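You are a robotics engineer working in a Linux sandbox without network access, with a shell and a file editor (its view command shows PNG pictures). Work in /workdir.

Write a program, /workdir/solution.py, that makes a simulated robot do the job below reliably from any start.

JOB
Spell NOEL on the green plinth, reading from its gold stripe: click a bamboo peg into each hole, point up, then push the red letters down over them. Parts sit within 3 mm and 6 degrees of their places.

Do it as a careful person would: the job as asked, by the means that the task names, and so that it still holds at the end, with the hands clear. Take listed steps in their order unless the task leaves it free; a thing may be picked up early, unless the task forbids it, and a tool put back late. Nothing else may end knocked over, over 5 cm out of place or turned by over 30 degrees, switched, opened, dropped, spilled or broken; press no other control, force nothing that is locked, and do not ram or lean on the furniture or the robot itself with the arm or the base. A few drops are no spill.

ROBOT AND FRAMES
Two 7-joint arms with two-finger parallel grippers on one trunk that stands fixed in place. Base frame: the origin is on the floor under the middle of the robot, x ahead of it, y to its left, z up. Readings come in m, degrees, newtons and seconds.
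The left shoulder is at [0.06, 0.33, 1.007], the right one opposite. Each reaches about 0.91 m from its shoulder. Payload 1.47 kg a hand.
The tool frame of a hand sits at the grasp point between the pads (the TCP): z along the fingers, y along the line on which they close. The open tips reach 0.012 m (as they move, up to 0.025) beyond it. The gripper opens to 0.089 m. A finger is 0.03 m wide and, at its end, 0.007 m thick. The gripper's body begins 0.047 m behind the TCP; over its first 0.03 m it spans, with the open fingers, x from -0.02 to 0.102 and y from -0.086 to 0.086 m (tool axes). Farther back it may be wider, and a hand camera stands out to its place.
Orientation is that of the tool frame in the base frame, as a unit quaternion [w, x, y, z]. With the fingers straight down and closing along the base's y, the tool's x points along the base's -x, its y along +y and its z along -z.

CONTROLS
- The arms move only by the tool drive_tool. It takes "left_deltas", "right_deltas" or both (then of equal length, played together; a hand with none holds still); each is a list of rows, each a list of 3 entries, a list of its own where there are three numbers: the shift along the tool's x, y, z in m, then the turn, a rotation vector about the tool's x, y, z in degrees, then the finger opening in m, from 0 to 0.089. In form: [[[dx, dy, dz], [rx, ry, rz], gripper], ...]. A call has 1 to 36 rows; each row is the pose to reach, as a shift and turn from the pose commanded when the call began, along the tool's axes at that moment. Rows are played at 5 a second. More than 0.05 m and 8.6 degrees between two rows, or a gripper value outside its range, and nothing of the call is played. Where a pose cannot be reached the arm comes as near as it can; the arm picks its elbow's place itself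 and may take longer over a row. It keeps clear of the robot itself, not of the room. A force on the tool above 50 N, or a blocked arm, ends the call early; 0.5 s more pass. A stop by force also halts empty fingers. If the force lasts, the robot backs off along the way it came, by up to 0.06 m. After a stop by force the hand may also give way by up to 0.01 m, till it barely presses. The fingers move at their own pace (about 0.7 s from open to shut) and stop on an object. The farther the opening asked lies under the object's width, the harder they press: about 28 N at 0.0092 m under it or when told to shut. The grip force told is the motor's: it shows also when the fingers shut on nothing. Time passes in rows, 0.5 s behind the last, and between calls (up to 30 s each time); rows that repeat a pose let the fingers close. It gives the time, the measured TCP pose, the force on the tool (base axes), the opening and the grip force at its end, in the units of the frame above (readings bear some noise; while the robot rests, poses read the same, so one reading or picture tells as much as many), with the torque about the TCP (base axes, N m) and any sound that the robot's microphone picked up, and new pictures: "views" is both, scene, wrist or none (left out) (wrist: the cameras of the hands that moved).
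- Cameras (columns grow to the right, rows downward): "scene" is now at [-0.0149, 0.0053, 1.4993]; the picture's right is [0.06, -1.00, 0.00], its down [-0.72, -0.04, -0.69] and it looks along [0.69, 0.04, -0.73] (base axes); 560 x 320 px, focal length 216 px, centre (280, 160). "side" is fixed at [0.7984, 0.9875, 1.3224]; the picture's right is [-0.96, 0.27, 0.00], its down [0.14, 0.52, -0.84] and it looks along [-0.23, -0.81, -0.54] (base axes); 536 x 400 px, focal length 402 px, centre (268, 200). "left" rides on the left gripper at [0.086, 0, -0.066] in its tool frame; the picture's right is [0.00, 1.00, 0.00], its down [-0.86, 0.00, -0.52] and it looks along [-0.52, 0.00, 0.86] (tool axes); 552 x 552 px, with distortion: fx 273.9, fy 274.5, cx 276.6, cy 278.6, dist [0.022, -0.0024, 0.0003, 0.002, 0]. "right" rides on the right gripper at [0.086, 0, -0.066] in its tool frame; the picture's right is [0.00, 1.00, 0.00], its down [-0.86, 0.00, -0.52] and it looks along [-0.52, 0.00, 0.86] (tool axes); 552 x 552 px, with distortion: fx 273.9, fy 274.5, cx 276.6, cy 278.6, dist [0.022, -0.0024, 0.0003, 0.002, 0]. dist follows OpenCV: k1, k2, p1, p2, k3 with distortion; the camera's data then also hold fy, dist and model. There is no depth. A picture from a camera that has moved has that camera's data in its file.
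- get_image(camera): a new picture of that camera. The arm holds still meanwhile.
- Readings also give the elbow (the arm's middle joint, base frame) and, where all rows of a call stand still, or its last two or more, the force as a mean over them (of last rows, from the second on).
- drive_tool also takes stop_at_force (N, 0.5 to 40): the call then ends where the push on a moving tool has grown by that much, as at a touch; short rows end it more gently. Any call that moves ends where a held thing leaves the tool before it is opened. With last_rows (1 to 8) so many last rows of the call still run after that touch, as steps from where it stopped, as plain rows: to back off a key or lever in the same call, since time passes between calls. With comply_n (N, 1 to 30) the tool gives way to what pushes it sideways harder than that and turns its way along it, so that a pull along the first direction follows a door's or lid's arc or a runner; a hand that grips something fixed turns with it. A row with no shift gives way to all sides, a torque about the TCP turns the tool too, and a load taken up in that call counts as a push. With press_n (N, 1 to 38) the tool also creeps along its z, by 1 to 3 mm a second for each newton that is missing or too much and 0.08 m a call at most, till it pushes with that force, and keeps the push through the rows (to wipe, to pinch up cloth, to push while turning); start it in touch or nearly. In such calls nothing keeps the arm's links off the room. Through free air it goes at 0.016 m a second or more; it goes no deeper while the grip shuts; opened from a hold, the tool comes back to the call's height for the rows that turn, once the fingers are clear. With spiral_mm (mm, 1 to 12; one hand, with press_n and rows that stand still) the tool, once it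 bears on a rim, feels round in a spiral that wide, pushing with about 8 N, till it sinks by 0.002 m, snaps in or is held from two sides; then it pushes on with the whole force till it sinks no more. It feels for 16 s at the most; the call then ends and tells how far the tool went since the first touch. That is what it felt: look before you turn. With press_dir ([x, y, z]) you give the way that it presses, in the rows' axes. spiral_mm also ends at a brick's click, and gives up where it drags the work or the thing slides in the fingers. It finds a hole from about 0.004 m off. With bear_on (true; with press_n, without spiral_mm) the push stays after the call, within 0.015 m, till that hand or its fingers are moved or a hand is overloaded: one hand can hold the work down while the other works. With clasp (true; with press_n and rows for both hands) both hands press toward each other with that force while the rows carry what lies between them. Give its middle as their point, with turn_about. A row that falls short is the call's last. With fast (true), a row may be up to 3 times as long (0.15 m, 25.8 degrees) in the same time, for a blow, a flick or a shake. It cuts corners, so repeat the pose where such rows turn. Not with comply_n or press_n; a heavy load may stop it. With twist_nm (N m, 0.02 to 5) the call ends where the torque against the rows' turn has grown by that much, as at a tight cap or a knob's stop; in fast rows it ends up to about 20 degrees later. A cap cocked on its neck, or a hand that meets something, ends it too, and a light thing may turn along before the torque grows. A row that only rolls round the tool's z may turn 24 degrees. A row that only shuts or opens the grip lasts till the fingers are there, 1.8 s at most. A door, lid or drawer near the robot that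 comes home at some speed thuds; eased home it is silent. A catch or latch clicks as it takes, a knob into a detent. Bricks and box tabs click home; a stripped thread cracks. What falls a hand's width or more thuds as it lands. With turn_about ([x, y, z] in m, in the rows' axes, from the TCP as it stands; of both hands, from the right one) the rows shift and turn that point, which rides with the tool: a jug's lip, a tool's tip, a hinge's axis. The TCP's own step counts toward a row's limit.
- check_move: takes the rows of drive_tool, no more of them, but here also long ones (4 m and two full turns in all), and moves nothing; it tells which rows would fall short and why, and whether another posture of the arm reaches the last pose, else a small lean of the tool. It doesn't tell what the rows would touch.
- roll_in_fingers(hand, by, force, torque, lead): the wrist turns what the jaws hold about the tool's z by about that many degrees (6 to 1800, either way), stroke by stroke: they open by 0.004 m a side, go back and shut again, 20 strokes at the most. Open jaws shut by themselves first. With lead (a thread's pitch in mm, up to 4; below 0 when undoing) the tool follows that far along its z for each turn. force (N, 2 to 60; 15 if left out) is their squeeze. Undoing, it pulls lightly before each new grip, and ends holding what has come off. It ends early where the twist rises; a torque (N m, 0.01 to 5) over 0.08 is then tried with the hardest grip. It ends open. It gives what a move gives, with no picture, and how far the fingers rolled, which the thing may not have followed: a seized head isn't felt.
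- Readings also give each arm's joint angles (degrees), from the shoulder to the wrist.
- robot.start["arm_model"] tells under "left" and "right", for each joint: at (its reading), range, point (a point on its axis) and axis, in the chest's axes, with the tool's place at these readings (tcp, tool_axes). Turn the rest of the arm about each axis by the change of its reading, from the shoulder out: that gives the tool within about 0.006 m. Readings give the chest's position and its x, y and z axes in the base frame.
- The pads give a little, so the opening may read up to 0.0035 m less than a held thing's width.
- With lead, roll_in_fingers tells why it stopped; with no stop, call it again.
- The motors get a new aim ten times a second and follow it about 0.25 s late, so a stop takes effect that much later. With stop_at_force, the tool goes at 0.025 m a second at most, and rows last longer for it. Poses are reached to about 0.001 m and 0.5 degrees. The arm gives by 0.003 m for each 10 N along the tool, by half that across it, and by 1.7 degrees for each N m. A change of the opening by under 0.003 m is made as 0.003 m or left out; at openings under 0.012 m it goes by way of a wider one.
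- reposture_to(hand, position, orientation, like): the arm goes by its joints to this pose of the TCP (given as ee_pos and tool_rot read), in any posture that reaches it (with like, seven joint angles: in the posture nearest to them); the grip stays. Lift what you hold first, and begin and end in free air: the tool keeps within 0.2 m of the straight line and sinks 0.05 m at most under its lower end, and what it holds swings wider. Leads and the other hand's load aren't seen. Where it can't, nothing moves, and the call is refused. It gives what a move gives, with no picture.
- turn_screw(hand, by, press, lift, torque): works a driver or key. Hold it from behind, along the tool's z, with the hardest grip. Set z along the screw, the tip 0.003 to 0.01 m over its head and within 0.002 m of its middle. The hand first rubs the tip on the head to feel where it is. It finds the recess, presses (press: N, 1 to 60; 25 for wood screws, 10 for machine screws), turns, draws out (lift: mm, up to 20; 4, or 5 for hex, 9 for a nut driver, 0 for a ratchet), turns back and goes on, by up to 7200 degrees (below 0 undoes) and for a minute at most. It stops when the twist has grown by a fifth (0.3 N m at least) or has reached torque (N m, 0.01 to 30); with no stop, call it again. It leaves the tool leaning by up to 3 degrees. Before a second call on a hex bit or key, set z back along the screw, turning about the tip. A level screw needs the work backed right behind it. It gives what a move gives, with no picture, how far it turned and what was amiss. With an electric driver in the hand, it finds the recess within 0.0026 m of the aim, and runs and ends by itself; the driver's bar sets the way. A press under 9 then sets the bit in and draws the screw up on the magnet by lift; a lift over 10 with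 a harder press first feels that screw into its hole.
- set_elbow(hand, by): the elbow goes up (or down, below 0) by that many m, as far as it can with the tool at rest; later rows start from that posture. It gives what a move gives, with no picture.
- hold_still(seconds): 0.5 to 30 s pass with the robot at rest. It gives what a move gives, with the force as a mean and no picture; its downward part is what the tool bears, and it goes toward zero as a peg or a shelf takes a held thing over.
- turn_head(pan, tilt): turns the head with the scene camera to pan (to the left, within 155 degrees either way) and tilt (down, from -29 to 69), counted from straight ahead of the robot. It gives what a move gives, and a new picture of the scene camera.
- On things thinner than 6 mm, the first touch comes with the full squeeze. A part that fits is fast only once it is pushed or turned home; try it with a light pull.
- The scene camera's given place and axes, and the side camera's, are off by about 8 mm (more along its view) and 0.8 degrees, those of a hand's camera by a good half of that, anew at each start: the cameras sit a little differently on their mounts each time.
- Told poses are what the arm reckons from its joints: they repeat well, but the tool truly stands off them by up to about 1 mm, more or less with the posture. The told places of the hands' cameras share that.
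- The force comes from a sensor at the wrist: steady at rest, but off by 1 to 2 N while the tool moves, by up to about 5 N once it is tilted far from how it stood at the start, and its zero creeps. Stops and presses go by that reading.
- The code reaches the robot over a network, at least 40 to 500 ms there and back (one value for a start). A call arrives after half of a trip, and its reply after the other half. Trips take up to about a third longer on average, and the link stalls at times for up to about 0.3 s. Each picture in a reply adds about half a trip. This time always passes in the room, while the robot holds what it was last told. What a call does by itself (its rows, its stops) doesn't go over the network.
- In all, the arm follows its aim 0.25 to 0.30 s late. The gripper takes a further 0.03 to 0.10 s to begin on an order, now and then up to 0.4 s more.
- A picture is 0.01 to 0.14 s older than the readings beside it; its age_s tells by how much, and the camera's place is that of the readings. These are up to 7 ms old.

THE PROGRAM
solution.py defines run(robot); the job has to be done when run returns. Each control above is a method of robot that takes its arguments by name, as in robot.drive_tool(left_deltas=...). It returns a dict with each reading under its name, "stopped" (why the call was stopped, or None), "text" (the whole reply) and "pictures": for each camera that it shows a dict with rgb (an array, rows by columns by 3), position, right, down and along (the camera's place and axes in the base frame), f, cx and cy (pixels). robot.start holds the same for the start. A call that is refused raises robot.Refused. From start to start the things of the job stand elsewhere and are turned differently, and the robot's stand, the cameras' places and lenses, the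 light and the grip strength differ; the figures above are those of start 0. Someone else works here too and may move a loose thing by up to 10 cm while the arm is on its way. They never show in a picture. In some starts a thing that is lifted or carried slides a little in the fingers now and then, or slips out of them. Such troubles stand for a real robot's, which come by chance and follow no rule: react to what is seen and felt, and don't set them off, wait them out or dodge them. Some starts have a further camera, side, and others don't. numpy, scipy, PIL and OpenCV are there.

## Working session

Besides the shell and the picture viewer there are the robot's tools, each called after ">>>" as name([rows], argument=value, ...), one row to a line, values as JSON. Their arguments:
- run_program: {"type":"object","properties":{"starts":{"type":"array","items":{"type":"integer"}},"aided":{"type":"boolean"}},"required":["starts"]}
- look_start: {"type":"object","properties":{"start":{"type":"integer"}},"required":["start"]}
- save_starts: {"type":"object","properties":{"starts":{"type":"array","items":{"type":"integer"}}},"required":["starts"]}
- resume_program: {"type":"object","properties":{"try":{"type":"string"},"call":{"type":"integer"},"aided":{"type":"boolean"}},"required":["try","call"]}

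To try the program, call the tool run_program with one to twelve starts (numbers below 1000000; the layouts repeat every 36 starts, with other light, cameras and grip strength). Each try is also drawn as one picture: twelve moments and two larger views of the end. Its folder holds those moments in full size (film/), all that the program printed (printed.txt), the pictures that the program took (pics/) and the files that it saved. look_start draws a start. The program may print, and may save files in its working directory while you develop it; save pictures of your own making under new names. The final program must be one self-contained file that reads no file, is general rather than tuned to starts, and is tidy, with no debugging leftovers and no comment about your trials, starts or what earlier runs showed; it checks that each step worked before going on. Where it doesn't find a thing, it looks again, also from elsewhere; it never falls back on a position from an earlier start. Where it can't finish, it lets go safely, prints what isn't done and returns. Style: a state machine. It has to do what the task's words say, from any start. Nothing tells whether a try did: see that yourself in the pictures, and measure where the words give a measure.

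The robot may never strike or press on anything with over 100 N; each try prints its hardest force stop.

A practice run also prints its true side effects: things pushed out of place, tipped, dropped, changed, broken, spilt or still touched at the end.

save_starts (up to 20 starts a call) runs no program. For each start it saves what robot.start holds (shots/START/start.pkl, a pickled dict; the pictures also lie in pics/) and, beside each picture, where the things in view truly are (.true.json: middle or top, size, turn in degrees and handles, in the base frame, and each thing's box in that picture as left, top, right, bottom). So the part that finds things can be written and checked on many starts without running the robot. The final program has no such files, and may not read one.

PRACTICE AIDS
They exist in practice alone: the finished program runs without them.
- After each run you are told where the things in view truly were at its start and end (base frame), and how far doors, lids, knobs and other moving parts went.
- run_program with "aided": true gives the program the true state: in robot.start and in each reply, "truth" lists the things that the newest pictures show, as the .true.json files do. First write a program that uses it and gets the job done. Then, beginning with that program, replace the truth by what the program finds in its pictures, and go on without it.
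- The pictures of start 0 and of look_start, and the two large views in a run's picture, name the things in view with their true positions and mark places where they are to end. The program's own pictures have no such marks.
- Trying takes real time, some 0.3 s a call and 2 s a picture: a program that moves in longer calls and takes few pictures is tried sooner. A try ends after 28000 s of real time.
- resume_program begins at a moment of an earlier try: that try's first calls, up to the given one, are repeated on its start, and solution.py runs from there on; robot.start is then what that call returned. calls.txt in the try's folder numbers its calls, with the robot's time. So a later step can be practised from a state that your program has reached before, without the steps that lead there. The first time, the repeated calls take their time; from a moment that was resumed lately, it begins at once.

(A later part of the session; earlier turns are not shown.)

```bash
cd /workdir; sed -n 341,670p src/j_job.py
```

```text
        try:
            travel(arm, move.ready, scene.relief(), move.trail[0])
        except Trouble:
            self.blame(move.pick)
            raise
        views = [self.eyes.picture(arm)]
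        if not self.letters_stay(views):
            return State.CHOOSE
        before = scene.frame_of(thing)
        hold = AT_REST if isinstance(thing, Shape) or thing.rim is None else FAST if thing.hole is None else UPRIGHT
        if thing not in scene.seated and not self.measure(thing, views, hold):
            return State.CHOOSE
        distance, angle = apart(before, scene.frame_of(thing))
        if distance > 6 * MM or angle > 6:
            return State.CHOOSE
        move.source = replace(move.source, frame=scene.frame_of(thing) @ inverse(before) @ move.source.frame)
        if not arm.can_follow(move.path):
            self.blame(move.drop)
            return State.CHOOSE
        if move.grasp.opening:
            return State.GRIP
        return State.PRESS_PEG if isinstance(thing, Peg) else State.PRESS_LETTER

    def grip(self):
        """Reach around the thing and shut the fingers."""
        move, arm = self.move, self.move.arm
        self.eyes.views = []
        try:
            if isinstance(self.thing, Peg) and not self.thing.standing:
                arm.move(glide_through([arm.commanded, move.ready, raised(move.pick, 3 * MM)], 0.01), stop_at_force=6)
                if move.grasp.sidle:
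                    wall = arm.commanded @ pose(X * move.grasp.sidle)
                    arm.drive([*glide(arm.commanded, wall, step=MM), wall], touching=True, stop_at_force=2)
                arm.touch_down(raised(arm.commanded, -5 * MM), 2)
            else:
                arm.move(glide_through([arm.commanded, move.ready, move.pick], 0.01), stop_at_force=6)
            arm.open_to(0.0)
            if not self.has_hold():
                raise Trouble(f'the fingers shut to {arm.width / MM:.0f} mm')
        except Trouble:
            self.blame(move.pick)
            arm.open_to(move.grasp.opening)
            arm.move_to(backed(arm.commanded, move.grasp.run_up))
            self.scene.lose(self.thing)
            raise
        self.holding = True
        if self.thing in self.scene.seated:
            return State.PRESS_LETTER
        return State.SINK_PEG if isinstance(self.thing, Peg) and self.thing.hole is not None else State.CARRY

    def has_hold(self):
        grasp = self.move.grasp
        return 0.6 * grasp.width < self.move.arm.width < grasp.span + 2 * MM

    def carry(self):
        """Take the thing to where it is checked before it is put in its place."""
        move = self.move
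        if isinstance(self.thing, Peg):
            self.thing.rim = None
        move.arm.move([*glide_through(move.way_out, 0.01), *move.carry])
        return State.CHECK_GRIP

    def measure_slip(self, views):
        """How the held thing has slid and turned between the pads, as a pose in the tool's frame."""
        arm, grasp, thing = self.move.arm, self.move.grasp, self.thing
        evidence, tool = self.scene.evidence(views, thing), arm.tool
        held = np.diag([1, min(arm.width / grasp.span, 1), 1, 1]) @ inverse(grasp.tool)
        hold = stiffness((0.02, MM, 0.02), (0.7, 25, 0.7), tool[:3, :3])
        frame = evidence.refine(thing, tool @ held, hold)
        if not evidence.fits(thing, frame, thing.tolerance / 2):
            pivot = pose(Z * (finger_reach(arm.width) - 0.012))
            slips = [pivot @ pose(np.array([x, 0, z]) * MM, rot(Y, angle)) @ inverse(pivot)
                     for angle in (0, -20, 20, -45, 45, -80, 80) for x, z in ((0, 0), (0, 18), (18, 0), (-18, 0))]
            frame = evidence.best(thing, [frame, *(tool @ slips @ held)], hold)
        if not evidence.fits(thing, frame, thing.tolerance):
            print(f'The {thing.name} in the hand is not seen well.')
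            return np.eye(4)
        slip = inverse(tool) @ frame @ inverse(held)
        return pose(slip[:3, 3] * [1, 0, 1], rot(Y, turn_of(slip)[1]))

    def present_grasp(self):
        """The grasp as it is now.  A small slide of a letter, which the pictures overrate, only corrects the aim."""
        arm, grasp, thing = self.move.arm, self.move.grasp, self.thing
        if not self.has_hold():
            raise Trouble(f'the {thing.name} has left the fingers')
        if isinstance(thing, Peg):
            return grasp
        tool = grasp.tool @ inverse(self.measure_slip([self.eyes.picture(each) for each in self.arms]))
        self.eyes.views = []
        moved = apply(grasp.tool @ inverse(tool), thing.foot) - thing.foot
        if np.linalg.norm(moved) < 6 * MM and apart(tool, grasp.tool)[1] < 5:
            return replace(grasp, tool=pose(moved * [-0.6, -0.6, 0]) @ grasp.tool)
        print(f'The {thing.name} has slid in the fingers.')
        return replace(grasp, tool=tool)

    def check_grip(self):
        """See how the thing sits in the fingers, and plan anew if it has slid."""
        move, grasp = self.move, self.present_grasp()
        distance, angle = apart(grasp.tool, move.grasp.tool)
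        if distance > 4 * MM or angle > 1 or not move.arm.is_at(move.way_in[0], 6 * MM):
            return self.replan_in_hand(grasp) if self.may_repeat('replan', 5) else State.PUT_AWAY
        move.grasp = grasp
        if move.target.hole is not None:
            return State.AIM_PEG
        return State.PUSH_LETTER if move.target.home else State.SET_DOWN

    def aim_peg(self):
        """See the peg's foot and its hole in one picture, and correct the grasp by what is amiss.

        Along the line of sight the picture tells nothing; there the foot's height does, once it has been felt.
        """
        move, arm, peg, scene = self.move, self.move.arm, self.thing, self.scene
        view, frame = self.eyes.picture(arm), arm.tool @ inverse(move.grasp.tool)
        self.eyes.views = []
        foot, hole = apply(frame, peg.foot), apply(scene.plinth, HOLES[move.target.hole])
        sight = unit(foot - view.camera[:3, 3])
        tries = self.tries[self.tries['move'], 'enter']
        if slant_of(-sight) < 32:
            last, now = self.PEG_TRIES.take([max(tries - 1, 0), tries], axis=0, mode='wrap')
            move.grasp = replace(move.grasp, tool=pose(now - last) @ move.grasp.tool)
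            return State.ENTER_HOLE
        seen_foot, as_foot = locate_end(view, foot, frame[:3, 2], FOOT, 0.012)
        if as_foot < 0.82:
            print('The peg has slid far in the fingers.')
            return State.PUT_AWAY
        seen_hole, as_hole = locate_hole(view, hole)
        astray = (seen_hole - hole) * (as_hole > 0.8)
        if np.linalg.norm(astray) > 5 * MM:
            scene.shift(astray)
            move.target = replace(move.target, frame=pose(astray) @ move.target.frame)
            astray = 0
        spread = np.diag([9, 9, 0.25] if tries else [1.5, 1.5, 1])
        across = np.eye(3) - np.outer(sight, sight)
        shift = spread @ across @ np.linalg.solve(across @ spread @ across + 0.1 * np.eye(3),
                                                  across @ (seen_foot - foot - astray))
        swing = np.cross(shift, Z) @ arm.tool[:3, 1]
        swing = math.degrees((swing - np.clip(swing, *np.array([-1, 1]) * (1.5 if tries else 3) * MM)) / 0.026)
        frame = pose(foot + shift, rot(arm.tool[:3, 1], swing)) @ pose(-foot) @ frame
        move.grasp = replace(move.grasp, tool=inverse(frame) @ arm.tool)
        return State.ENTER_HOLE

    def peg_depth(self):
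        """How far the foot of the peg in the hand is under the plinth's top."""
        return self.scene.top - apply(self.move.arm.tool @ inverse(self.move.grasp.tool), self.thing.foot)[2]

    def enter_hole(self):
        """Lower the peg gently; where it meets the plinth's top, feel round for the hole, and then aim again."""
        move, arm = self.move, self.move.arm
        arm.move_to(raised(move.way_in[0], -6 * MM), step=0.005)
        lag = (arm.commanded - arm.tool)[:3, 3] * [1, 1, 0]
        arm.touch_down(pose(lag) @ move.drop, 3)
        if self.peg_depth() < 2.5 * MM:
            arm.press(4, 3, self.SPIRAL)
        if 2.5 * MM < self.peg_depth() < 5 * MM:
            arm.press(7, 1.5, self.STILL[:6])
        if self.peg_depth() > 4.5 * MM:
            return State.SINK_PEG
        move.grasp = replace(move.grasp, tool=raised(move.grasp.tool, -self.peg_depth()))
        arm.drive(glide(arm.commanded, raised(arm.commanded, 5 * MM), step=0.003), touching=True)
        arm.move_to(move.way_in[0], step=0.005)
        if self.may_repeat('enter', len(self.PEG_TRIES) - 1):
            return State.AIM_PEG
        print('The peg does not go into its hole.')
        return State.PUT_AWAY

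    def sink_peg(self):
        """Take the peg down to where it has to click, rocking it if it jams.  Drawn out, it would lift the plinth."""
        move, arm, peg, scene = self.move, self.move.arm, self.thing, self.scene
        for stirring in (self.STILL[:6], self.ROCKING, self.ROCKING * [-1.3, 1]):
            if self.peg_depth() < 0.009 and arm.tool[2, 3] > move.drop[2, 3] + MM:
                arm.press(7, 2.5 if stirring.any() else 1.5, stirring)
        peg.hole, peg.rim = move.target.hole, scene.top
        peg.frame = scene.in_hole(peg.hole, min(self.peg_depth(), 0.013))
        return State.PRESS_PEG if move.target.home else State.LET_GO

    def press_peg(self):
        """Press a peg that stands in its hole until it clicks; it does so only while nothing pushes it aside."""
        move, arm, peg = self.move, self.move.arm, self.thing
        clicks = arm.clicks
        if not self.holding:
            arm.move_to(raised(move.pick, 8 * MM), step=0.008)
            if not arm.touch_down(raised(move.pick, move.drop[2, 3] - move.pick[2, 3] - 5 * MM), 2)['stopped']:
                self.scene.lose(peg)
                arm.move_to(move.ready, step=0.01)
                raise Trouble('the fingers do not meet the peg')
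        for give, stirring in ((1.5, self.STILL), (4, self.ROCKING)):
            if arm.clicks == clicks:
                arm.press(20 if self.holding else 25, give, stirring)
        depth = self.peg_depth()
        if not self.holding:
            arm.press(1, 1.5, self.STILL[:8])
        peg.clicked |= arm.clicks > clicks or not self.holding and depth > HOLE_DEPTH - MM
        peg.home = peg.clicked or not self.may_try(('press', peg.hole), 6)
        peg.frame = self.scene.in_hole(peg.hole, HOLE_DEPTH if peg.home else min(depth, 0.012))
        self.pegs_inspected = False
        return State.LET_GO

    def push_down(self, drop):
        """Push a letter down to a pose of the tool, and tell how far it stays short; a mere jolt doesn't end it."""
        arm = self.move.arm
        arm.move_to(raised(drop, 0.026))
        goal = pose((arm.commanded - arm.tool)[:3, 3] * [1, 1, 0]) @ raised(drop, -3 * MM)
        for push in range(4):
            arm.drive(glide(arm.commanded, goal, step=0.004), touching=True, stop_at_force=12)
            short = arm.tool[2, 3] - drop[2, 3]
            if short < 4 * MM or push and short > self.ON_POINTS or arm.read('contact_force')[2] > 18:
                break
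        return short

    def push_letter(self):
        """Push the letter down over its pegs; while their points miss its holes, try a little to each side."""
        move, arm, shape = self.move, self.move.arm, self.thing
        arm.move(glide_through([arm.commanded, *move.way_in[:-1]], 0.02))
        for aside in self.LETTER_TRIES:
            short = self.push_down(pose(self.scene.plinth[:3, :3] @ aside) @ move.drop)
            if short < self.ON_POINTS:
                break
        if 5 * MM < short < self.ON_POINTS:
            arm.press(15, 3, self.STILL[:8])
            short = arm.tool[2, 3] - move.drop[2, 3]
        if short > 0.012:
            print(f'The {shape.name} does not go down over its pegs.')
            self.blame(move.drop)
            arm.move(glide_through([arm.commanded, *move.way_in[-2::-1]], 0.01))
            if not self.may_try((shape, 'push'), 1):
                self.tries[shape, 'push'], self.pegs_inspected = 0, False
                self.unsure_ends.update([shape] * (len(shape.look_alikes) > 1))
            return self.replan_in_hand(self.present_grasp())
        self.scene.put(shape, move.target.frame)
        self.scene.seated.add(shape)
        return State.LET_GO

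    def press_letter(self):
        """Press a letter that is on its pegs right down, and ease its top over to where it belongs."""
        move, arm, shape, scene = self.move, self.move.arm, self.thing, self.scene
        self.askew.discard(shape)
        if not self.holding:
            arm.move_to(raised(move.pick, 8 * MM), step=0.008)
            arm.touch_down(raised(move.pick, -0.01), 2)
        arm.press(15, 3, self.STILL, (scene.nearest_seat(shape) - move.source.frame)[:3, 3] * [1, 1, 0] * (not self.holding))
        arm.press(1, 1.5, self.STILL[:6])
        return State.LET_GO

    def set_down(self):
        """Lower the thing until it rests on the board."""
        move, arm = self.move, self.move.arm
        arm.move_to(raised(move.drop, 0.012), step=0.006, stop_at_force=4)
        arm.touch_down(raised(move.drop, -3 * MM), 3)
        self.scene.put(self.thing, move.target.frame)
        return State.LET_GO

    def let_go(self):
        """Open, draw back, and see how the thing has come to rest."""
        move, arm, thing = self.move, self.move.arm, self.thing
        arm.open_to(move.grasp.opening)
        self.holding = False
        arm.move_to(backed(arm.commanded, move.grasp.run_up), step=0.015)
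        if isinstance(thing, Shape):
            views = [self.eyes.picture(each) for each in self.arms]
            if self.measure(thing, views, ANYHOW if move.target.home else AT_REST) and move.target.home:
                self.scene.put(thing, self.scene.nearest_seat(thing))
            self.letters_stay(views)
        elif thing.hole is None:
            self.measure(thing, [self.eyes.picture(arm)], AT_REST)
        return State.CHOOSE

    # ------------------------------------------------------------------------ when things go wrong

    def recover(self):
        """Go on with what is still in the hand; what has left it has to be found again."""
        if not self.holding:
            return State.CHOOSE
        if self.thing in self.scene.seated:
            return State.LET_GO
        if self.has_hold() and self.may_repeat('recover', 3):
            return self.replan_in_hand(self.present_grasp())
        return State.PUT_AWAY

    def put_away(self):
        """Take what is in the hand to a free part of the board, and let go of it there."""
        scene, arm, grasp = self.scene, self.move.arm, self.move.grasp
        if self.has_hold() and self.may_repeat('put away', 1):
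            body = np.vstack([hand_points(round(arm.width, 3)), apply(inverse(grasp.tool), self.thing.sparse)])
            relief = scene.relief(self.thing)
            for spot in scene.free_spots(self.thing):
                goal = pose(spot - Z * (body @ arm.commanded[2, :3]).min() + Z * 0.02, arm.commanded[:3, :3])
                path = next(routes(arm, arm.commanded, goal, body, relief), None)
                if path is not None and len(arm.model.follow(arm.posture, [*path, raised(goal, -0.03)])):
                    arm.move(path)
                    break
        self.empty_hand()
        return State.CHOOSE

    def empty_hand(self):
        """Lower what is in the hand until it touches something, and let go there."""
        if self.holding:
            arm, grasp = self.move.arm, self.move.grasp
            self.holding = False
            self.scene.put(self.thing, arm.tool @ inverse(grasp.tool))
            self.scene.lose(self.thing)
            self.eyes.views = []
            if self.has_hold():
                floor = raised(arm.commanded, self.scene.top + TABLE - arm.commanded[2, 3])
                arm.drive(glide(arm.commanded, floor, step=0.005), touching=True, stop_at_force=3)
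                arm.open_to(grasp.opening)
                arm.move_to(backed(arm.commanded, grasp.run_up))

    def finish(self):
        """Take the hands clear, and tell what isn't done."""
        for step in (self.empty_hand, *(functools.partial(self.eyes.park, arm) for arm in self.arms)):
            try:
                step()
            except (Trouble, self.robot.Refused) as trouble:
                print(f'FINISH: {trouble}')
        filled = [peg.hole for peg in self.scene.pegs if peg.clicked]
        undone = [f'no peg is clicked into hole {hole + 1}' for hole in range(len(HOLES)) if hole not in filled]
        undone += [f'the {shape.name} is not on its pegs' for shape in LETTERS if shape not in self.scene.seated]
        undone += [f'the {shape.name} does not sit quite right' for shape in LETTERS if shape in self.askew]
        print('Not done: ' + '; '.join(undone) + '.' if undone else 'NOEL stands on its pegs.')
        return State.DONE


def run(robot):
    Job(robot).run()
```

```bash
cd /workdir; cat build.sh; cat dev/harness.py; cat dev/o_pegs.py dev/o_skew.py; ls dev | head -100; ls runs | tail -15
```

```text
#!/bin/bash
# usage: build.sh [dev]
cd /workdir; cat src/*.py > solution.py; [ "$1" = dev ] && cat dev/harness.py $2 >> solution.py
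mkdir -p backup; cp solution.py backup/$(date +%d_%H%M%S).py; python -m py_compile solution.py && wc -l solution.py


# ======================================================================== DEV HARNESS
import builtins, pickle, time, traceback, zlib, sys
class Tape:
    def __init__(s, robot, log):
        s.robot, s.start, s.Refused, s.log = robot, robot.start, robot.Refused, log
        s.f = open('tape.pkl', 'wb'); s.keep('start', {}, robot.start); s.n = 0; s.truth = {}; s.pegs = []; s.note(robot.start)
    def keep(s, name, args, reply):
        pickle.dump((name, args, reply), s.f); s.f.flush()
    def note(s, r):
        for t in r.get('truth') or []:
            s.truth[t['name']] = t
        if r.get('truth'): s.pegs = [t for t in r['truth'] if t['name'] == 'bamboo peg']
    def __getattr__(s, name):
        def call(**args):
            s.n += 1
            try: r = getattr(s.robot, name)(**args)
            except s.robot.Refused as e:
                s.keep(name, args, str(e)); s.log(f'    [{s.n}] {name} REFUSED {e}'); raise
            s.keep(name, args, r); s.note(r)
            extra = {k[-9:]: (r[k][11:90] if k == 'stopped' else r[k]) for k in r if k in ('stopped', 'heard') and r[k] or 'went since' in k or 'fall short' in k}
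            if extra: s.log(f'    [{s.n}] {name} {extra}')
            return r
        return call
def instrument(job, tape, log):
    mm = lambda v: (np.asarray(v) * 1e3).round(1).tolist()
    def versus(thing, frame):
        if isinstance(thing, Shape):
            t = tape.truth.get('tall letter ' + thing.name.lower())
            return t and f"err {mm(frame[:3, 3] - t['centre'])} yaw {heading_of(frame[:3, 0]):.0f}/{t['yaw']} tilt {slant_of(frame[:3, 2]):.0f}/{t['tilt']}"
        c = apply(frame, -Z * .019)
        if tape.pegs:
            t = min(tape.pegs, key=lambda t: np.linalg.norm(c - t['centre']))
            return f"err {mm(c - t['centre'])} tilt {slant_of(frame[:3, 2]):.0f}/{t['tilt']}" + (f" yaw {t.get('yaw')}" if t['tilt'] > 45 else '')
    for st in State:
        if st is State.DONE: continue
        def wrap(f, st=st):
            def g():
                t0, n = time.process_time(), tape.n
                log(f"{job.readings['time_s']:.0f}s [{n}] {st.name}")
                nxt = f(); m = job.move; cpu = time.process_time() - t0
                if cpu > 3: log(f'    cpu {cpu:.1f}')
                if st is State.SURVEY: log('    plinth', mm(job.scene.plinth[:3, 3]), heading_of(job.scene.plinth[:3, 0]).round(2), 'pegs', len(job.scene.pegs), tape.truth.get('sign plinth', {}).get('centre'))
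                if st in (State.FIND_LETTERS, State.CHECK_ENDS, State.INSPECT_SIGN):
                    for k, fr in job.scene.letters.items(): log('   ', k.name, mm(job.scene.local(fr[:3, 3])), versus(k, fr))
                if st is State.LET_GO and job.thing in job.scene.letters:
                    fr = job.scene.letters[job.thing]; log('    after', mm(apply(inverse(job.scene.plinth @ job.thing.seat), fr[:3, 3])), versus(job.thing, fr), job.thing in job.scene.seated)
                if st is State.FIND_PEGS:
                    for p in job.scene.pegs:
                        if p.rim is None: log('    loose', mm(job.scene.local(p.frame[:3, 3])), 'heading %.0f' % heading_of(p.frame[:3, 2]), versus(p, p.frame))
                if st is State.AIM_PEG and m and job.holding: log('    aimed', versus(job.thing, m.arm.tool @ inverse(m.grasp.tool)))
                if st in (State.ENTER_HOLE, State.SINK_PEG, State.PRESS_PEG) and job.thing: log('    depth %.1f' % (job.peg_depth() * 1e3), 'clicked' * bool(job.thing.clicked), 'thumb' * (not job.holding), 'tool %.0f' % slant_of(-m.arm.tool[:3, 2]), versus(job.thing, m.arm.tool @ inverse(m.grasp.tool)))
                if st in (State.PUSH_LETTER, State.PRESS_LETTER, State.SET_DOWN): log('    off', mm(m.arm.tool[:3, 3] - m.drop[:3, 3]), m.arm.read('contact_force'), 'w', mm(m.arm.width))
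                if st is State.GRIP: log('    w', mm(m.arm.width))
                if m and (st is State.CHOOSE or nxt is State.CARRY and st is not State.GRIP):
                    d = lambda T: '%d/%d' % (slant_of(-T[:3, 2]), m.arm.model.roll(T))
                    log(f"    MOVE {getattr(job.thing, 'name', 'peg')} {m.arm.side} {'' if m.grasp.seats else 'W '}{d(m.pick)} > {d(m.drop)} from {mm(job.scene.local(m.source.frame[:3, 3]))} to {mm(job.scene.local(m.target.frame[:3, 3]))} lean {slant_of(m.target.frame[:3, 2]):.0f} rows {len(m.carry)}")
                return nxt
            return g
        setattr(job, st.name.lower(), wrap(getattr(job, st.name.lower())))
    slip0, measure0, carry0, choose0 = job.measure_slip, job.measure, job.carry, job.choose
    def slip(views):
        s = slip0(views); m = job.move; fr = m.arm.tool @ s @ inverse(m.grasp.tool); nom = m.arm.tool @ inverse(m.grasp.tool)
        log('    slip foot', mm(apply(fr, job.thing.foot) - apply(nom, job.thing.foot)), 'angle %.1f' % turn_of(s)[1], 'fit', versus(job.thing, fr), 'nominal', versus(job.thing, nom)); return s
    def measure(thing, views, hold):
        ev = job.scene.evidence(views, thing); fr = ev.refine(thing, job.scene.frame_of(thing), hold); mf = ev.misfit(thing, fr)
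        log('    measure', thing.name, 'misfit', mf if mf is None else round(mf, 3), versus(thing, fr)); return measure0(thing, views, hold)
    rng = np.random.default_rng(zlib.crc32(tape.start['pictures']['scene']['rgb'].tobytes())); dropped = collections.Counter()
    def carry():
        m, kind = job.move, getattr(job.thing, 'name') == 'peg'; chance, most = DROPS[kind]
        if len(m.source.way) and rng.random() < chance and dropped[kind] < most:
            dropped[kind] += 1; path = [*glide_through(m.way_out, 0.01), *glide_through([m.way_out[-1], *m.carry], 0.01)]; n = rng.integers(3, len(path) + 1)
            if kind: job.thing.rim = None
            m.arm.move(path[:n]); log('  !! FORCED DROP', job.thing.name, n, len(path)); m.arm.open_to(min(m.grasp.opening + .03, .089)); m.arm.robot.hold_still(seconds=.5); m.arm.move_to(raised(m.arm.commanded, .045)) if kind else m.arm.move_to(backed(m.arm.commanded, .1)); m.arm.open_to(0.); raise Trouble('forced drop')
        return carry0()
    def choose():
        if job.readings['time_s'] > CAP: log('  !! TIME CAP'); return State.FINISH
        if PEGS_ONLY and job.pegs_inspected and all(p.home for p in job.scene.pegs) and len(job.scene.pegs) == 7: return State.FINISH
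        return choose0()
    push0 = job.push_letter
    def push():
        m = job.move
        if rng.random() < SKEW:
            k = rng.choice([-1, 1]); log('  !! SKEW', job.thing.name)
            f = m.target.frame
            m.target = replace(m.target, frame=f @ pose(rotation=rot(Z, 11 * k)) if job.thing.name == 'O' else raised(job.scene.leaning(f, 4 * k), .009))
        return push0()
    job.measure_slip, job.measure, job.carry, job.choose, job.push_letter = slip, measure, carry, choose, push
    def spy(name):
        f = globals()[name]
        def g(view, at, *a):
            r = f(view, at, *a); log('   ', name, mm(r[0] - at), '%.3f' % r[1]); return r
        globals()[name] = g
    spy('locate_end'); spy('locate_hole')
SKEW, CAP, PEGS_ONLY, DROPS = 0, 1500, False, {True: (0, 0), False: (0, 0)}
def run(robot):
    global print
    out = open('log.txt', 'w'); said = []
    def log(*a): builtins.print(*a, file=out, flush=True)
    def print(*a): log('  !!', *a); said.append(' '.join(map(str, a))[:110])
    tape = Tape(robot, log); job = Job(tape); instrument(job, tape, log)
    try: job.run()
    except Exception: log(traceback.format_exc()); said.append(traceback.format_exc()[-300:])
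    builtins.print(f"t={job.readings['time_s']:.0f} calls={tape.n}", ' | '.join(said[-8:]))
PEGS_ONLY=True
DROPS={True:(0.35,1),False:(0,0)}
SKEW=0.15
DROPS={True:(0,0),False:(0.45,2)}
ba.py
base.py
cl.npy
ctx.py
e1.py
e2.py
e3.py
e4.py
e5.py
e6.py
edit.py
flow.py
harness.py
lib.py
loc.py
moved.py
o_entry.py
o_pegs.py
o_press.py
o_skew.py
p.py
presses.py
q.py
r2.py
rect.py
s1.py
show.py
t1.py
t2.py
t20.py
t21.py
t22.py
t23.py
t3.py
t30.py
t31.py
t32.py
t33.py
t34.py
t35.py
t4.py
t40.py
t41.py
t42.py
t43.py
t44.py
t45.py
t46.py
t47.py
t48.py
t49.py
t5.py
t50.py
t51.py
t52.py
t53.py
t54.py
t55.py
t56.py
t57.py
t58.py
t59.py
t6.py
t60.py
t61.py
t62.py
t63.py
t64.py
t65.py
t66.py
t67.py
t68.py
t7.py
t8.py
tape.py
touches.py
view.py
x1.py
x2.py
x3.py
030_start4
030_start6
030_start8
031_start11
031_start14
031_start15
031_start16
031_start17
031_start18
031_start2
031_start20
031_start23
031_start3
031_start7
031_start9
```

```bash
cd /workdir; ./build.sh dev
```

```text
2586 solution.py
```

>>> run_program(starts=[0,5,10,12,13,22,26,29,31,32,33,35], aided=true)

```text
start 0: the program ran to its end; ended at 670 s after 389 calls; force stops 0; side effects: none; picture: runs/032_start0/film.png
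truly, at the start (base frame, m): tall letter n middle [0.651, -0.025, 0.807], turned 6.0 degrees; tall letter o middle [0.586, 0.346, 0.807], turned 178.0 degrees; tall letter e middle [0.642, -0.332, 0.775], turned -15.0 degrees; tall letter l middle [0.658, 0.57, 0.755], turned -164.0 degrees; bamboo peg middle [0.625, 0.25, 0.771], turned -90.0 degrees; bamboo peg middle [0.625, 0.21, 0.771], turned -90.0 degrees; bamboo peg middle [0.625, 0.17, 0.771], turned -90.0 degrees; bamboo peg middle [0.625, 0.13, 0.771], turned -90.0 degrees; bamboo peg middle [0.625, 0.09, 0.771], turned -90.0 degrees; bamboo peg middle [0.625, 0.05, 0.771], turned -90.0 degrees; bamboo peg middle [0.625, 0.01, 0.771], turned -90.0 degrees; sign kit board middle [0.685, 0.13, 0.752], turned -90.0 degrees
truly, at the end (base frame, m): tall letter n middle [0.744, 0.252, 0.831], turned -90.0 degrees; tall letter o middle [0.745, 0.17, 0.831], turned 90.0 degrees; tall letter e middle [0.745, 0.088, 0.831], turned -90.0 degrees; tall letter l middle [0.745, 0.006, 0.831], turned -90.0 degrees; bamboo peg middle [0.745, 0.277, 0.776], turned -90.0 degrees; bamboo peg middle [0.745, 0.227, 0.776], turned -88.0 degrees; bamboo peg middle [0.745, 0.17, 0.776], turned -87.0 degrees
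truly, parts that move: second pink pin box lid turns from 0 (shut) to 95 (open) degrees: -0 at the start, -0 to -0 on the way, -0 at the end; first yellow pin box lid turns from 0 (shut) to 95 (open) degrees: -0 at the start, -0 to -0 on the way, -0 at the end
t=670 calls=389 NOEL stands on its pegs.

start 5: the program ran to its end; ended at 732 s after 401 calls; force stops 0; side effects: none; picture: runs/032_start5/film.png
truly, at the start (base frame, m): tall letter n middle [0.601, -0.258, 0.807], turned -179.0 degrees; tall letter o middle [0.774, 0.372, 0.807], turned 129.0 degrees; tall letter e middle [0.638, -0.364, 0.755], turned 155.0 degrees; tall letter l middle [0.691, 0.316, 0.807], turned 124.0 degrees; bamboo peg middle [0.625, 0.2, 0.771], turned -90.0 degrees; bamboo peg middle [0.625, 0.16, 0.771], turned -90.0 degrees; bamboo peg middle [0.625, 0.12, 0.771], turned -90.0 degrees; bamboo peg middle [0.625, 0.08, 0.771], turned -90.0 degrees; bamboo peg middle [0.625, 0.04, 0.771], turned -90.0 degrees; bamboo peg middle [0.625, 0.0, 0.771], turned -90.0 degrees; bamboo peg middle [0.625, -0.04, 0.771], turned -90.0 degrees; sign kit board middle [0.685, 0.08, 0.752], turned -90.0 degrees; sign plinth middle [0.745, 0.08, 0.764], turned -90.0 degrees
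truly, at the end (base frame, m): tall letter n middle [0.746, 0.202, 0.831], turned -90.0 degrees; tall letter o middle [0.745, 0.121, 0.831], turned 89.0 degrees; tall letter e middle [0.745, 0.038, 0.831], turned -90.0 degrees; tall letter l middle [0.744, -0.043, 0.831], turned -90.0 degrees; bamboo peg middle [0.746, 0.227, 0.776], turned -75.0 degrees; bamboo peg middle [0.745, 0.177, 0.777], turned -92.0 degrees; bamboo peg middle [0.745, 0.121, 0.776], turned -89.0 degrees; bamboo peg middle [0.745, 0.058, 0.776], turned -88.0 degrees; bamboo peg middle [0.745, 0.026, 0.776], turned -72.0 degrees; bamboo peg middle [0.744, -0.021, 0.776], turned -92.0 degrees; bamboo peg middle [0.744, -0.062, 0.776], turned -106.0 degrees
t=732 calls=401 The O has slid in the fingers. | NOEL stands on its pegs.

start 10: the program ran to its end; ended at 677 s after 410 calls; force stops 0; side effects: none; picture: runs/032_start10/film.png
truly, at the start (base frame, m): tall letter n middle [0.783, -0.035, 0.756], turned 92.0 degrees; tall letter o middle [0.764, 0.412, 0.756], turned -68.0 degrees; tall letter e middle [0.55, -0.058, 0.807], turned 60.0 degrees; tall letter l middle [0.536, 0.42, 0.807], turned -88.0 degrees; bamboo peg middle [0.525, 0.25, 0.771], turned -90.0 degrees; bamboo peg middle [0.525, 0.21, 0.771], turned -90.0 degrees; bamboo peg middle [0.525, 0.17, 0.771], turned -90.0 degrees; bamboo peg middle [0.525, 0.13, 0.771], turned -90.0 degrees; bamboo peg middle [0.525, 0.09, 0.771], turned -90.0 degrees; bamboo peg middle [0.525, 0.05, 0.771], turned -90.0 degrees; bamboo peg middle [0.525, 0.01, 0.771], turned -90.0 degrees
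truly, at the end (base frame, m): tall letter n middle [0.644, 0.253, 0.831], turned -90.0 degrees; tall letter o middle [0.644, 0.171, 0.831], turned -91.0 degrees; tall letter e middle [0.644, 0.089, 0.831], turned -90.0 degrees; tall letter l middle [0.645, 0.008, 0.831], turned -90.0 degrees; bamboo peg middle [0.644, 0.278, 0.776], turned -88.0 degrees; bamboo peg middle [0.644, 0.228, 0.776], turned -88.0 degrees; bamboo peg middle [0.644, 0.171, 0.777], turned -83.0 degrees; bamboo peg middle [0.644, 0.109, 0.776], turned -88.0 degrees; bamboo peg middle [0.644, 0.077, 0.776], turned -88.0 degrees; bamboo peg middle [0.644, 0.029, 0.776], turned -87.0 degrees; bamboo peg middle [0.644, -0.012, 0.776], turned -87.0 degrees
t=677 calls=410 NOEL stands on its pegs.

start 12: the program ran to its end; ended at 695 s after 413 calls; force stops 0; side effects: none; picture: runs/032_start12/film.png
truly, at the start (base frame, m): tall letter n middle [0.614, -0.189, 0.807], turned -74.0 degrees; tall letter o middle [0.529, 0.145, 0.807], turned 76.0 degrees; tall letter e middle [0.747, -0.412, 0.755], turned -150.0 degrees; tall letter l middle [0.731, 0.308, 0.807], turned 95.0 degrees; bamboo peg middle [0.575, 0.15, 0.771], turned -90.0 degrees; bamboo peg middle [0.575, 0.11, 0.771], turned -90.0 degrees; bamboo peg middle [0.575, 0.07, 0.771], turned -90.0 degrees; bamboo peg middle [0.575, 0.03, 0.771], turned -90.0 degrees; bamboo peg middle [0.575, -0.01, 0.771], turned -90.0 degrees; bamboo peg middle [0.575, -0.05, 0.771], turned -90.0 degrees; bamboo peg middle [0.575, -0.09, 0.771], turned -90.0 degrees; sign kit board middle [0.635, 0.03, 0.752], turned -90.0 degrees; sign plinth middle [0.695, 0.03, 0.764], turned -90.0 degrees
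truly, at the end (base frame, m): tall letter n middle [0.695, 0.151, 0.831], turned -90.0 degrees; tall letter o middle [0.695, 0.069, 0.831], turned 90.0 degrees; tall letter e middle [0.695, -0.013, 0.831], turned -90.0 degrees; tall letter l middle [0.695, -0.094, 0.831], turned -90.0 degrees; bamboo peg middle [0.695, 0.177, 0.777], turned -150.0 degrees; bamboo peg middle [0.695, 0.127, 0.777], turned -134.0 degrees; bamboo peg middle [0.695, 0.07, 0.776], turned -104.0 degrees; bamboo peg middle [0.695, 0.008, 0.776], turned -88.0 degrees; bamboo peg middle [0.695, -0.024, 0.776], turned -73.0 degrees; bamboo peg middle [0.695, -0.072, 0.776], turned -75.0 degrees; bamboo peg middle [0.695, -0.113, 0.776], turned -91.0 degrees
truly, parts that move: second pink pin box lid turns from 0 (shut) to 95 (open) degrees: -0 at the start, -0 to -0 on the way, -0 at the end
t=695 calls=413 GRIP: the fingers shut to 0 mm | NOEL stands on its pegs.

start 13: the program ran to its end; ended at 847 s after 453 calls; force stops 0; side effects: none; picture: runs/032_start13/film.png
truly, at the start (base frame, m): tall letter n middle [0.685, -0.255, 0.755], turned 179.0 degrees; tall letter o middle [0.472, 0.297, 0.807], turned -74.0 degrees; tall letter e middle [0.581, -0.274, 0.775], turned 165.0 degrees; tall letter l middle [0.548, 0.414, 0.807], turned -23.0 degrees; bamboo peg middle [0.525, 0.3, 0.771], turned -90.0 degrees; bamboo peg middle [0.525, 0.26, 0.771], turned -90.0 degrees; bamboo peg middle [0.525, 0.22, 0.771], turned -90.0 degrees; bamboo peg middle [0.525, 0.18, 0.771], turned -90.0 degrees; bamboo peg middle [0.525, 0.14, 0.771], turned -90.0 degrees; bamboo peg middle [0.525, 0.1, 0.771], turned -90.0 degrees; bamboo peg middle [0.525,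 0.06, 0.771], turned -90.0 degrees; sign kit board middle [0.585, 0.18, 0.752], turned -90.0 degrees; sign plinth middle [0.645, 0.18, 0.764], turned -90.0 degrees
truly, at the end (base frame, m): tall letter n middle [0.646, 0.303, 0.831], turned -90.0 degrees; tall letter o middle [0.645, 0.221, 0.831], turned -90.0 degrees; tall letter e middle [0.645, 0.138, 0.831], turned -90.0 degrees; tall letter l middle [0.645, 0.056, 0.831], turned -90.0 degrees; bamboo peg middle [0.645, 0.038, 0.776], turned -85.0 degrees; bamboo peg middle [0.645, 0.079, 0.776], turned -103.0 degrees; bamboo peg middle [0.646, 0.328, 0.776], turned -76.0 degrees; bamboo peg middle [0.646, 0.278, 0.776], turned -77.0 degrees; bamboo peg middle [0.645, 0.221, 0.776], turned -73.0 degrees; bamboo peg middle [0.645, 0.159, 0.777], turned -85.0 degrees; bamboo peg middle [0.645, 0.127, 0.776], turned -73.0 degrees
t=847 calls=453 The peg has slid far in the fingers. | The peg has slid far in the fingers. | NOEL stands on its pegs.

start 22: the program ran to its end; ended at 639 s after 362 calls; force stops 0; side effects: none; picture: runs/032_start22/film.png
truly, at the start (base frame, m): tall letter n middle [0.705, -0.118, 0.807], turned -150.0 degrees; tall letter o middle [0.836, 0.331, 0.756], turned 84.0 degrees; tall letter e middle [0.61, -0.202, 0.807], turned -99.0 degrees; tall letter l middle [0.537, 0.436, 0.807], turned -99.0 degrees; bamboo peg middle [0.575, 0.25, 0.771], turned -90.0 degrees; bamboo peg middle [0.575, 0.21, 0.771], turned -90.0 degrees; bamboo peg middle [0.575, 0.17, 0.771], turned -90.0 degrees; bamboo peg middle [0.575, 0.13, 0.771], turned -90.0 degrees; bamboo peg middle [0.575, 0.09, 0.771], turned -90.0 degrees; bamboo peg middle [0.575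, 0.05, 0.771], turned -90.0 degrees; bamboo peg middle [0.575, 0.01, 0.771], turned -90.0 degrees; sign kit board middle [0.635, 0.13, 0.752], turned -90.0 degrees; sign plinth middle [0.695, 0.13, 0.764], turned -90.0 degrees
truly, at the end (base frame, m): tall letter n middle [0.695, 0.253, 0.831], turned -90.0 degrees; tall letter o middle [0.695, 0.171, 0.831], turned 90.0 degrees; tall letter e middle [0.694, 0.089, 0.831], turned -90.0 degrees; tall letter l middle [0.694, 0.007, 0.831], turned -90.0 degrees; bamboo peg middle [0.695, 0.278, 0.776], turned -89.0 degrees; bamboo peg middle [0.695, 0.228, 0.776], turned -89.0 degrees; bamboo peg middle [0.695, 0.171, 0.776], turned -88.0 degrees; bamboo peg middle [0.694, 0.109, 0.776], turned -88.0 degrees; bamboo peg middle [0.694, 0.077, 0.776], turned -63.0 degrees; bamboo peg middle [0.694, 0.029, 0.776], turned -88.0 degrees; bamboo peg middle [0.694, -0.012, 0.776], turned -77.0 degrees
t=639 calls=362 The O has slid in the fingers. | NOEL stands on its pegs.

start 26: the program ran to its end; ended at 657 s after 382 calls; force stops 0; side effects: none; picture: runs/032_start26/film.png
truly, at the start (base frame, m): tall letter n middle [0.602, -0.14, 0.807], turned -13.0 degrees; tall letter o middle [0.831, 0.288, 0.756], turned -96.0 degrees; tall letter e middle [0.737, -0.243, 0.807], turned -33.0 degrees; tall letter l middle [0.597, 0.4, 0.807], turned 50.0 degrees; bamboo peg middle [0.575, 0.15, 0.771], turned -90.0 degrees; bamboo peg middle [0.575, 0.11, 0.771], turned -90.0 degrees; bamboo peg middle [0.575, 0.07, 0.771], turned -90.0 degrees; bamboo peg middle [0.575, 0.03, 0.771], turned -90.0 degrees; bamboo peg middle [0.575, -0.01, 0.771], turned -90.0 degrees; bamboo peg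 middle [0.575, -0.05, 0.771], turned -90.0 degrees; bamboo peg middle [0.575, -0.09, 0.771], turned -90.0 degrees; sign kit board middle [0.635, 0.03, 0.752], turned -90.0 degrees; sign plinth middle [0.695, 0.03, 0.764], turned -90.0 degrees
truly, at the end (base frame, m): tall letter n middle [0.694, 0.153, 0.831], turned -90.0 degrees; tall letter o middle [0.694, 0.071, 0.831], turned -90.0 degrees; tall letter e middle [0.694, -0.011, 0.831], turned -90.0 degrees; tall letter l middle [0.695, -0.093, 0.831], turned -90.0 degrees; bamboo peg middle [0.694, 0.178, 0.777], turned -88.0 degrees; bamboo peg middle [0.694, 0.128, 0.777], turned -89.0 degrees; bamboo peg middle [0.694, 0.071, 0.776], turned -87.0 degrees; bamboo peg middle [0.694, 0.009, 0.776], turned -89.0 degrees; bamboo peg middle [0.694, -0.023, 0.776], turned -86.0 degrees; bamboo peg middle [0.695, -0.071, 0.776], turned -73.0 degrees; bamboo peg middle [0.695, -0.112, 0.776], turned -102.0 degrees
truly, parts that move: second pink pin box lid turns from 0 (shut) to 95 (open) degrees: -0 at the start, -0 to -0 on the way, -0 at the end
t=657 calls=382 NOEL stands on its pegs.

start 29: the program ran to its end; ended at 606 s after 328 calls; force stops 0; side effects: none; picture: runs/032_start29/film.png
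truly, at the start (base frame, m): tall letter n middle [0.721, -0.055, 0.807], turned 41.0 degrees; tall letter o middle [0.687, 0.418, 0.807], turned -33.0 degrees; tall letter e middle [0.608, -0.094, 0.807], turned -163.0 degrees; tall letter l middle [0.742, 0.5, 0.807], turned -130.0 degrees; bamboo peg middle [0.575, 0.3, 0.771], turned -90.0 degrees; bamboo peg middle [0.575, 0.26, 0.771], turned -90.0 degrees; bamboo peg middle [0.575, 0.22, 0.771], turned -90.0 degrees; bamboo peg middle [0.575, 0.18, 0.771], turned -90.0 degrees; bamboo peg middle [0.575, 0.14, 0.771], turned -90.0 degrees; bamboo peg middle [0.575, 0.1, 0.771], turned -90.0 degrees; bamboo peg middle [0.575, 0.06, 0.771], turned -90.0 degrees; sign kit board middle [0.635, 0.18, 0.752], turned -90.0 degrees; sign plinth middle [0.695, 0.18, 0.764], turned -90.0 degrees
truly, at the end (base frame, m): tall letter n middle [0.695, 0.302, 0.831], turned -90.0 degrees; tall letter o middle [0.695, 0.22, 0.831], turned -90.0 degrees; tall letter e middle [0.695, 0.139, 0.831], turned -90.0 degrees; tall letter l middle [0.695, 0.057, 0.831], turned -90.0 degrees; bamboo peg middle [0.694, 0.327, 0.776], turned -89.0 degrees; bamboo peg middle [0.694, 0.277, 0.776], turned -90.0 degrees; bamboo peg middle [0.695, 0.22, 0.776], turned -89.0 degrees; bamboo peg middle [0.695, 0.158, 0.776], turned -88.0 degrees; bamboo peg middle [0.695, 0.126, 0.776], turned -84.0 degrees; bamboo peg middle [0.695, 0.079, 0.776], turned -90.0 degrees; bamboo peg middle [0.695, 0.038, 0.776], turned -86.0 degrees
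t=606 calls=328 NOEL stands on its pegs.

start 31: the program ran to its end; ended at 660 s after 379 calls; force stops 0; side effects: none; picture: runs/032_start31/film.png
truly, at the start (base frame, m): tall letter n middle [0.736, -0.248, 0.807], turned -175.0 degrees; tall letter o middle [0.534, 0.157, 0.807], turned -73.0 degrees; tall letter e middle [0.62, -0.288, 0.807], turned -133.0 degrees; tall letter l middle [0.729, 0.381, 0.807], turned 105.0 degrees; bamboo peg middle [0.575, 0.2, 0.771], turned -90.0 degrees; bamboo peg middle [0.575, 0.16, 0.771], turned -90.0 degrees; bamboo peg middle [0.575, 0.12, 0.771], turned -90.0 degrees; bamboo peg middle [0.575, 0.08, 0.771], turned -90.0 degrees; bamboo peg middle [0.575, 0.04, 0.771], turned -90.0 degrees; bamboo peg middle [0.575, 0.0, 0.771], turned -90.0 degrees; bamboo peg middle [0.575, -0.04, 0.771], turned -90.0 degrees; sign kit board middle [0.635, 0.08, 0.752], turned -90.0 degrees; sign plinth middle [0.695, 0.08, 0.764], turned -90.0 degrees
truly, at the end (base frame, m): tall letter n middle [0.697, 0.202, 0.831], turned -90.0 degrees; tall letter o middle [0.696, 0.12, 0.831], turned -90.0 degrees; tall letter e middle [0.696, 0.038, 0.831], turned -90.0 degrees; tall letter l middle [0.696, -0.044, 0.831], turned -90.0 degrees; bamboo peg middle [0.696, 0.227, 0.776], turned -44.0 degrees; bamboo peg middle [0.696, 0.177, 0.777], turned -87.0 degrees; bamboo peg middle [0.696, 0.12, 0.776], turned -91.0 degrees; bamboo peg middle [0.696, 0.058, 0.776], turned -105.0 degrees; bamboo peg middle [0.696, 0.026, 0.776], turned -75.0 degrees; bamboo peg middle [0.696, -0.022, 0.776], turned -63.0 degrees; bamboo peg middle [0.696, -0.063, 0.777], turned -92.0 degrees
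t=660 calls=379 NOEL stands on its pegs.

start 32: the program ran to its end; ended at 632 s after 374 calls; force stops 0; side effects: none; picture: runs/032_start32/film.png
truly, at the start (base frame, m): tall letter n middle [0.63, -0.103, 0.807], turned 95.0 degrees; tall letter o middle [0.629, 0.436, 0.755], turned -1.0 degrees; tall letter e middle [0.736, -0.38, 0.807], turned 57.0 degrees; tall letter l middle [0.545, 0.258, 0.807], turned 155.0 degrees; bamboo peg middle [0.575, 0.1, 0.771], turned -90.0 degrees; bamboo peg middle [0.575, 0.06, 0.771], turned -90.0 degrees; bamboo peg middle [0.575, 0.02, 0.771], turned -90.0 degrees; bamboo peg middle [0.575, -0.02, 0.771], turned -90.0 degrees; bamboo peg middle [0.575, -0.06, 0.771], turned -90.0 degrees; bamboo peg middle [0.575, -0.1, 0.771], turned -90.0 degrees; bamboo peg middle [0.575, -0.14, 0.771], turned -90.0 degrees
truly, at the end (base frame, m): tall letter n middle [0.694, 0.103, 0.831], turned -90.0 degrees; tall letter o middle [0.694, 0.021, 0.831], turned -90.0 degrees; tall letter e middle [0.694, -0.062, 0.831], turned -90.0 degrees; tall letter l middle [0.695, -0.143, 0.831], turned -90.0 degrees; bamboo peg middle [0.694, 0.021, 0.776], turned -89.0 degrees; bamboo peg middle [0.694, -0.041, 0.777], turned -90.0 degrees; bamboo peg middle [0.694, -0.121, 0.777], turned -115.0 degrees; bamboo peg middle [0.694, -0.162, 0.777], turned -63.0 degrees
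truly, parts that move: second pink pin box lid turns from 0 (shut) to 95 (open) degrees: -0 at the start, -0 to -0 on the way, -0 at the end; first yellow pin box lid turns from 0 (shut) to 95 (open) degrees: -0 at the start, -0 to -0 on the way, -0 at the end
t=632 calls=374 The L in the hand is not seen well. | NOEL stands on its pegs.

start 33: the program ran to its end; ended at 715 s after 387 calls; force stops 0; side effects: none; picture: runs/032_start33/film.png
truly, at the start (base frame, m): tall letter n middle [0.565, -0.151, 0.807], turned 2.0 degrees; tall letter o middle [0.565, 0.175, 0.807], turned -83.0 degrees; tall letter e middle [0.675, -0.145, 0.807], turned -169.0 degrees; tall letter l middle [0.493, 0.385, 0.807], turned -128.0 degrees; bamboo peg middle [0.525, 0.2, 0.771], turned -90.0 degrees; bamboo peg middle [0.525, 0.16, 0.771], turned -90.0 degrees; bamboo peg middle [0.525, 0.12, 0.771], turned -90.0 degrees; bamboo peg middle [0.525, 0.08, 0.771], turned -90.0 degrees; bamboo peg middle [0.525, 0.04, 0.771], turned -90.0 degrees; bamboo peg middle [0.525, 0.0, 0.771], turned -90.0 degrees; bamboo peg middle [0.525, -0.04, 0.771], turned -90.0 degrees; sign kit board middle [0.585, 0.08, 0.752], turned -90.0 degrees; sign plinth middle [0.645, 0.08, 0.764], turned -90.0 degrees
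truly, at the end (base frame, m): tall letter n middle [0.644, 0.203, 0.831], turned -90.0 degrees; tall letter o middle [0.645, 0.121, 0.831], turned -90.0 degrees; tall letter e middle [0.645, 0.04, 0.831], turned -89.0 degrees; tall letter l middle [0.646, -0.042, 0.831], turned -90.0 degrees; bamboo peg middle [0.644, 0.229, 0.776], turned -18.0 degrees; bamboo peg middle [0.645, 0.179, 0.776], turned -85.0 degrees; bamboo peg middle [0.645, 0.122, 0.777], turned -59.0 degrees; bamboo peg middle [0.645, 0.06, 0.777], turned -89.0 degrees; bamboo peg middle [0.645, 0.028, 0.777], turned -89.0 degrees; bamboo peg middle [0.646, -0.02, 0.777], turned 117.0 degrees; bamboo peg middle [0.646, -0.061, 0.777], turned -90.0 degrees
t=715 calls=387 CARRY: the left hand did not get there (stopped in row 8 (left hand): the held thing left the tool; the comman | CARRY: the left hand did not get there (stopped in row 8 (left hand): the held thing left the tool; the comman | NOEL stands on its pegs.

start 35: the program ran to its end; ended at 619 s after 361 calls; force stops 0; side effects: none; picture: runs/032_start35/film.png
truly, at the start (base frame, m): tall letter n middle [0.536, -0.232, 0.807], turned 127.0 degrees; tall letter o middle [0.578, 0.477, 0.755], turned -178.0 degrees; tall letter e middle [0.655, -0.282, 0.807], turned -12.0 degrees; tall letter l middle [0.521, 0.328, 0.807], turned 151.0 degrees; bamboo peg middle [0.525, 0.15, 0.771], turned -90.0 degrees; bamboo peg middle [0.525, 0.11, 0.771], turned -90.0 degrees; bamboo peg middle [0.525, 0.07, 0.771], turned -90.0 degrees; bamboo peg middle [0.525, 0.03, 0.771], turned -90.0 degrees; bamboo peg middle [0.525, -0.01, 0.771], turned -90.0 degrees; bamboo peg middle [0.525, -0.05, 0.771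], turned -90.0 degrees; bamboo peg middle [0.525, -0.09, 0.771], turned -90.0 degrees; sign kit board middle [0.585, 0.03, 0.752], turned -90.0 degrees; sign plinth middle [0.645, 0.03, 0.764], turned -90.0 degrees
truly, at the end (base frame, m): tall letter n middle [0.646, 0.153, 0.831], turned -90.0 degrees; tall letter o middle [0.646, 0.07, 0.831], turned 90.0 degrees; tall letter e middle [0.645, -0.012, 0.831], turned -90.0 degrees; tall letter l middle [0.645, -0.093, 0.831], turned -90.0 degrees; bamboo peg middle [0.646, 0.177, 0.776], turned -88.0 degrees; bamboo peg middle [0.646, 0.127, 0.776], turned -89.0 degrees; bamboo peg middle [0.646, 0.07, 0.776], turned -90.0 degrees; bamboo peg middle [0.645, 0.008, 0.777], turned -89.0 degrees; bamboo peg middle [0.645, -0.024, 0.776], turned -87.0 degrees; bamboo peg middle [0.645, -0.072, 0.776], turned -90.0 degrees; bamboo peg middle [0.645, -0.113, 0.776], turned -91.0 degrees
truly, parts that move: second pink pin box lid turns from 0 (shut) to 95 (open) degrees: -0 at the start, -0 to -0 on the way, -0 at the end
t=619 calls=361 The O has slid in the fingers. | NOEL stands on its pegs.
```

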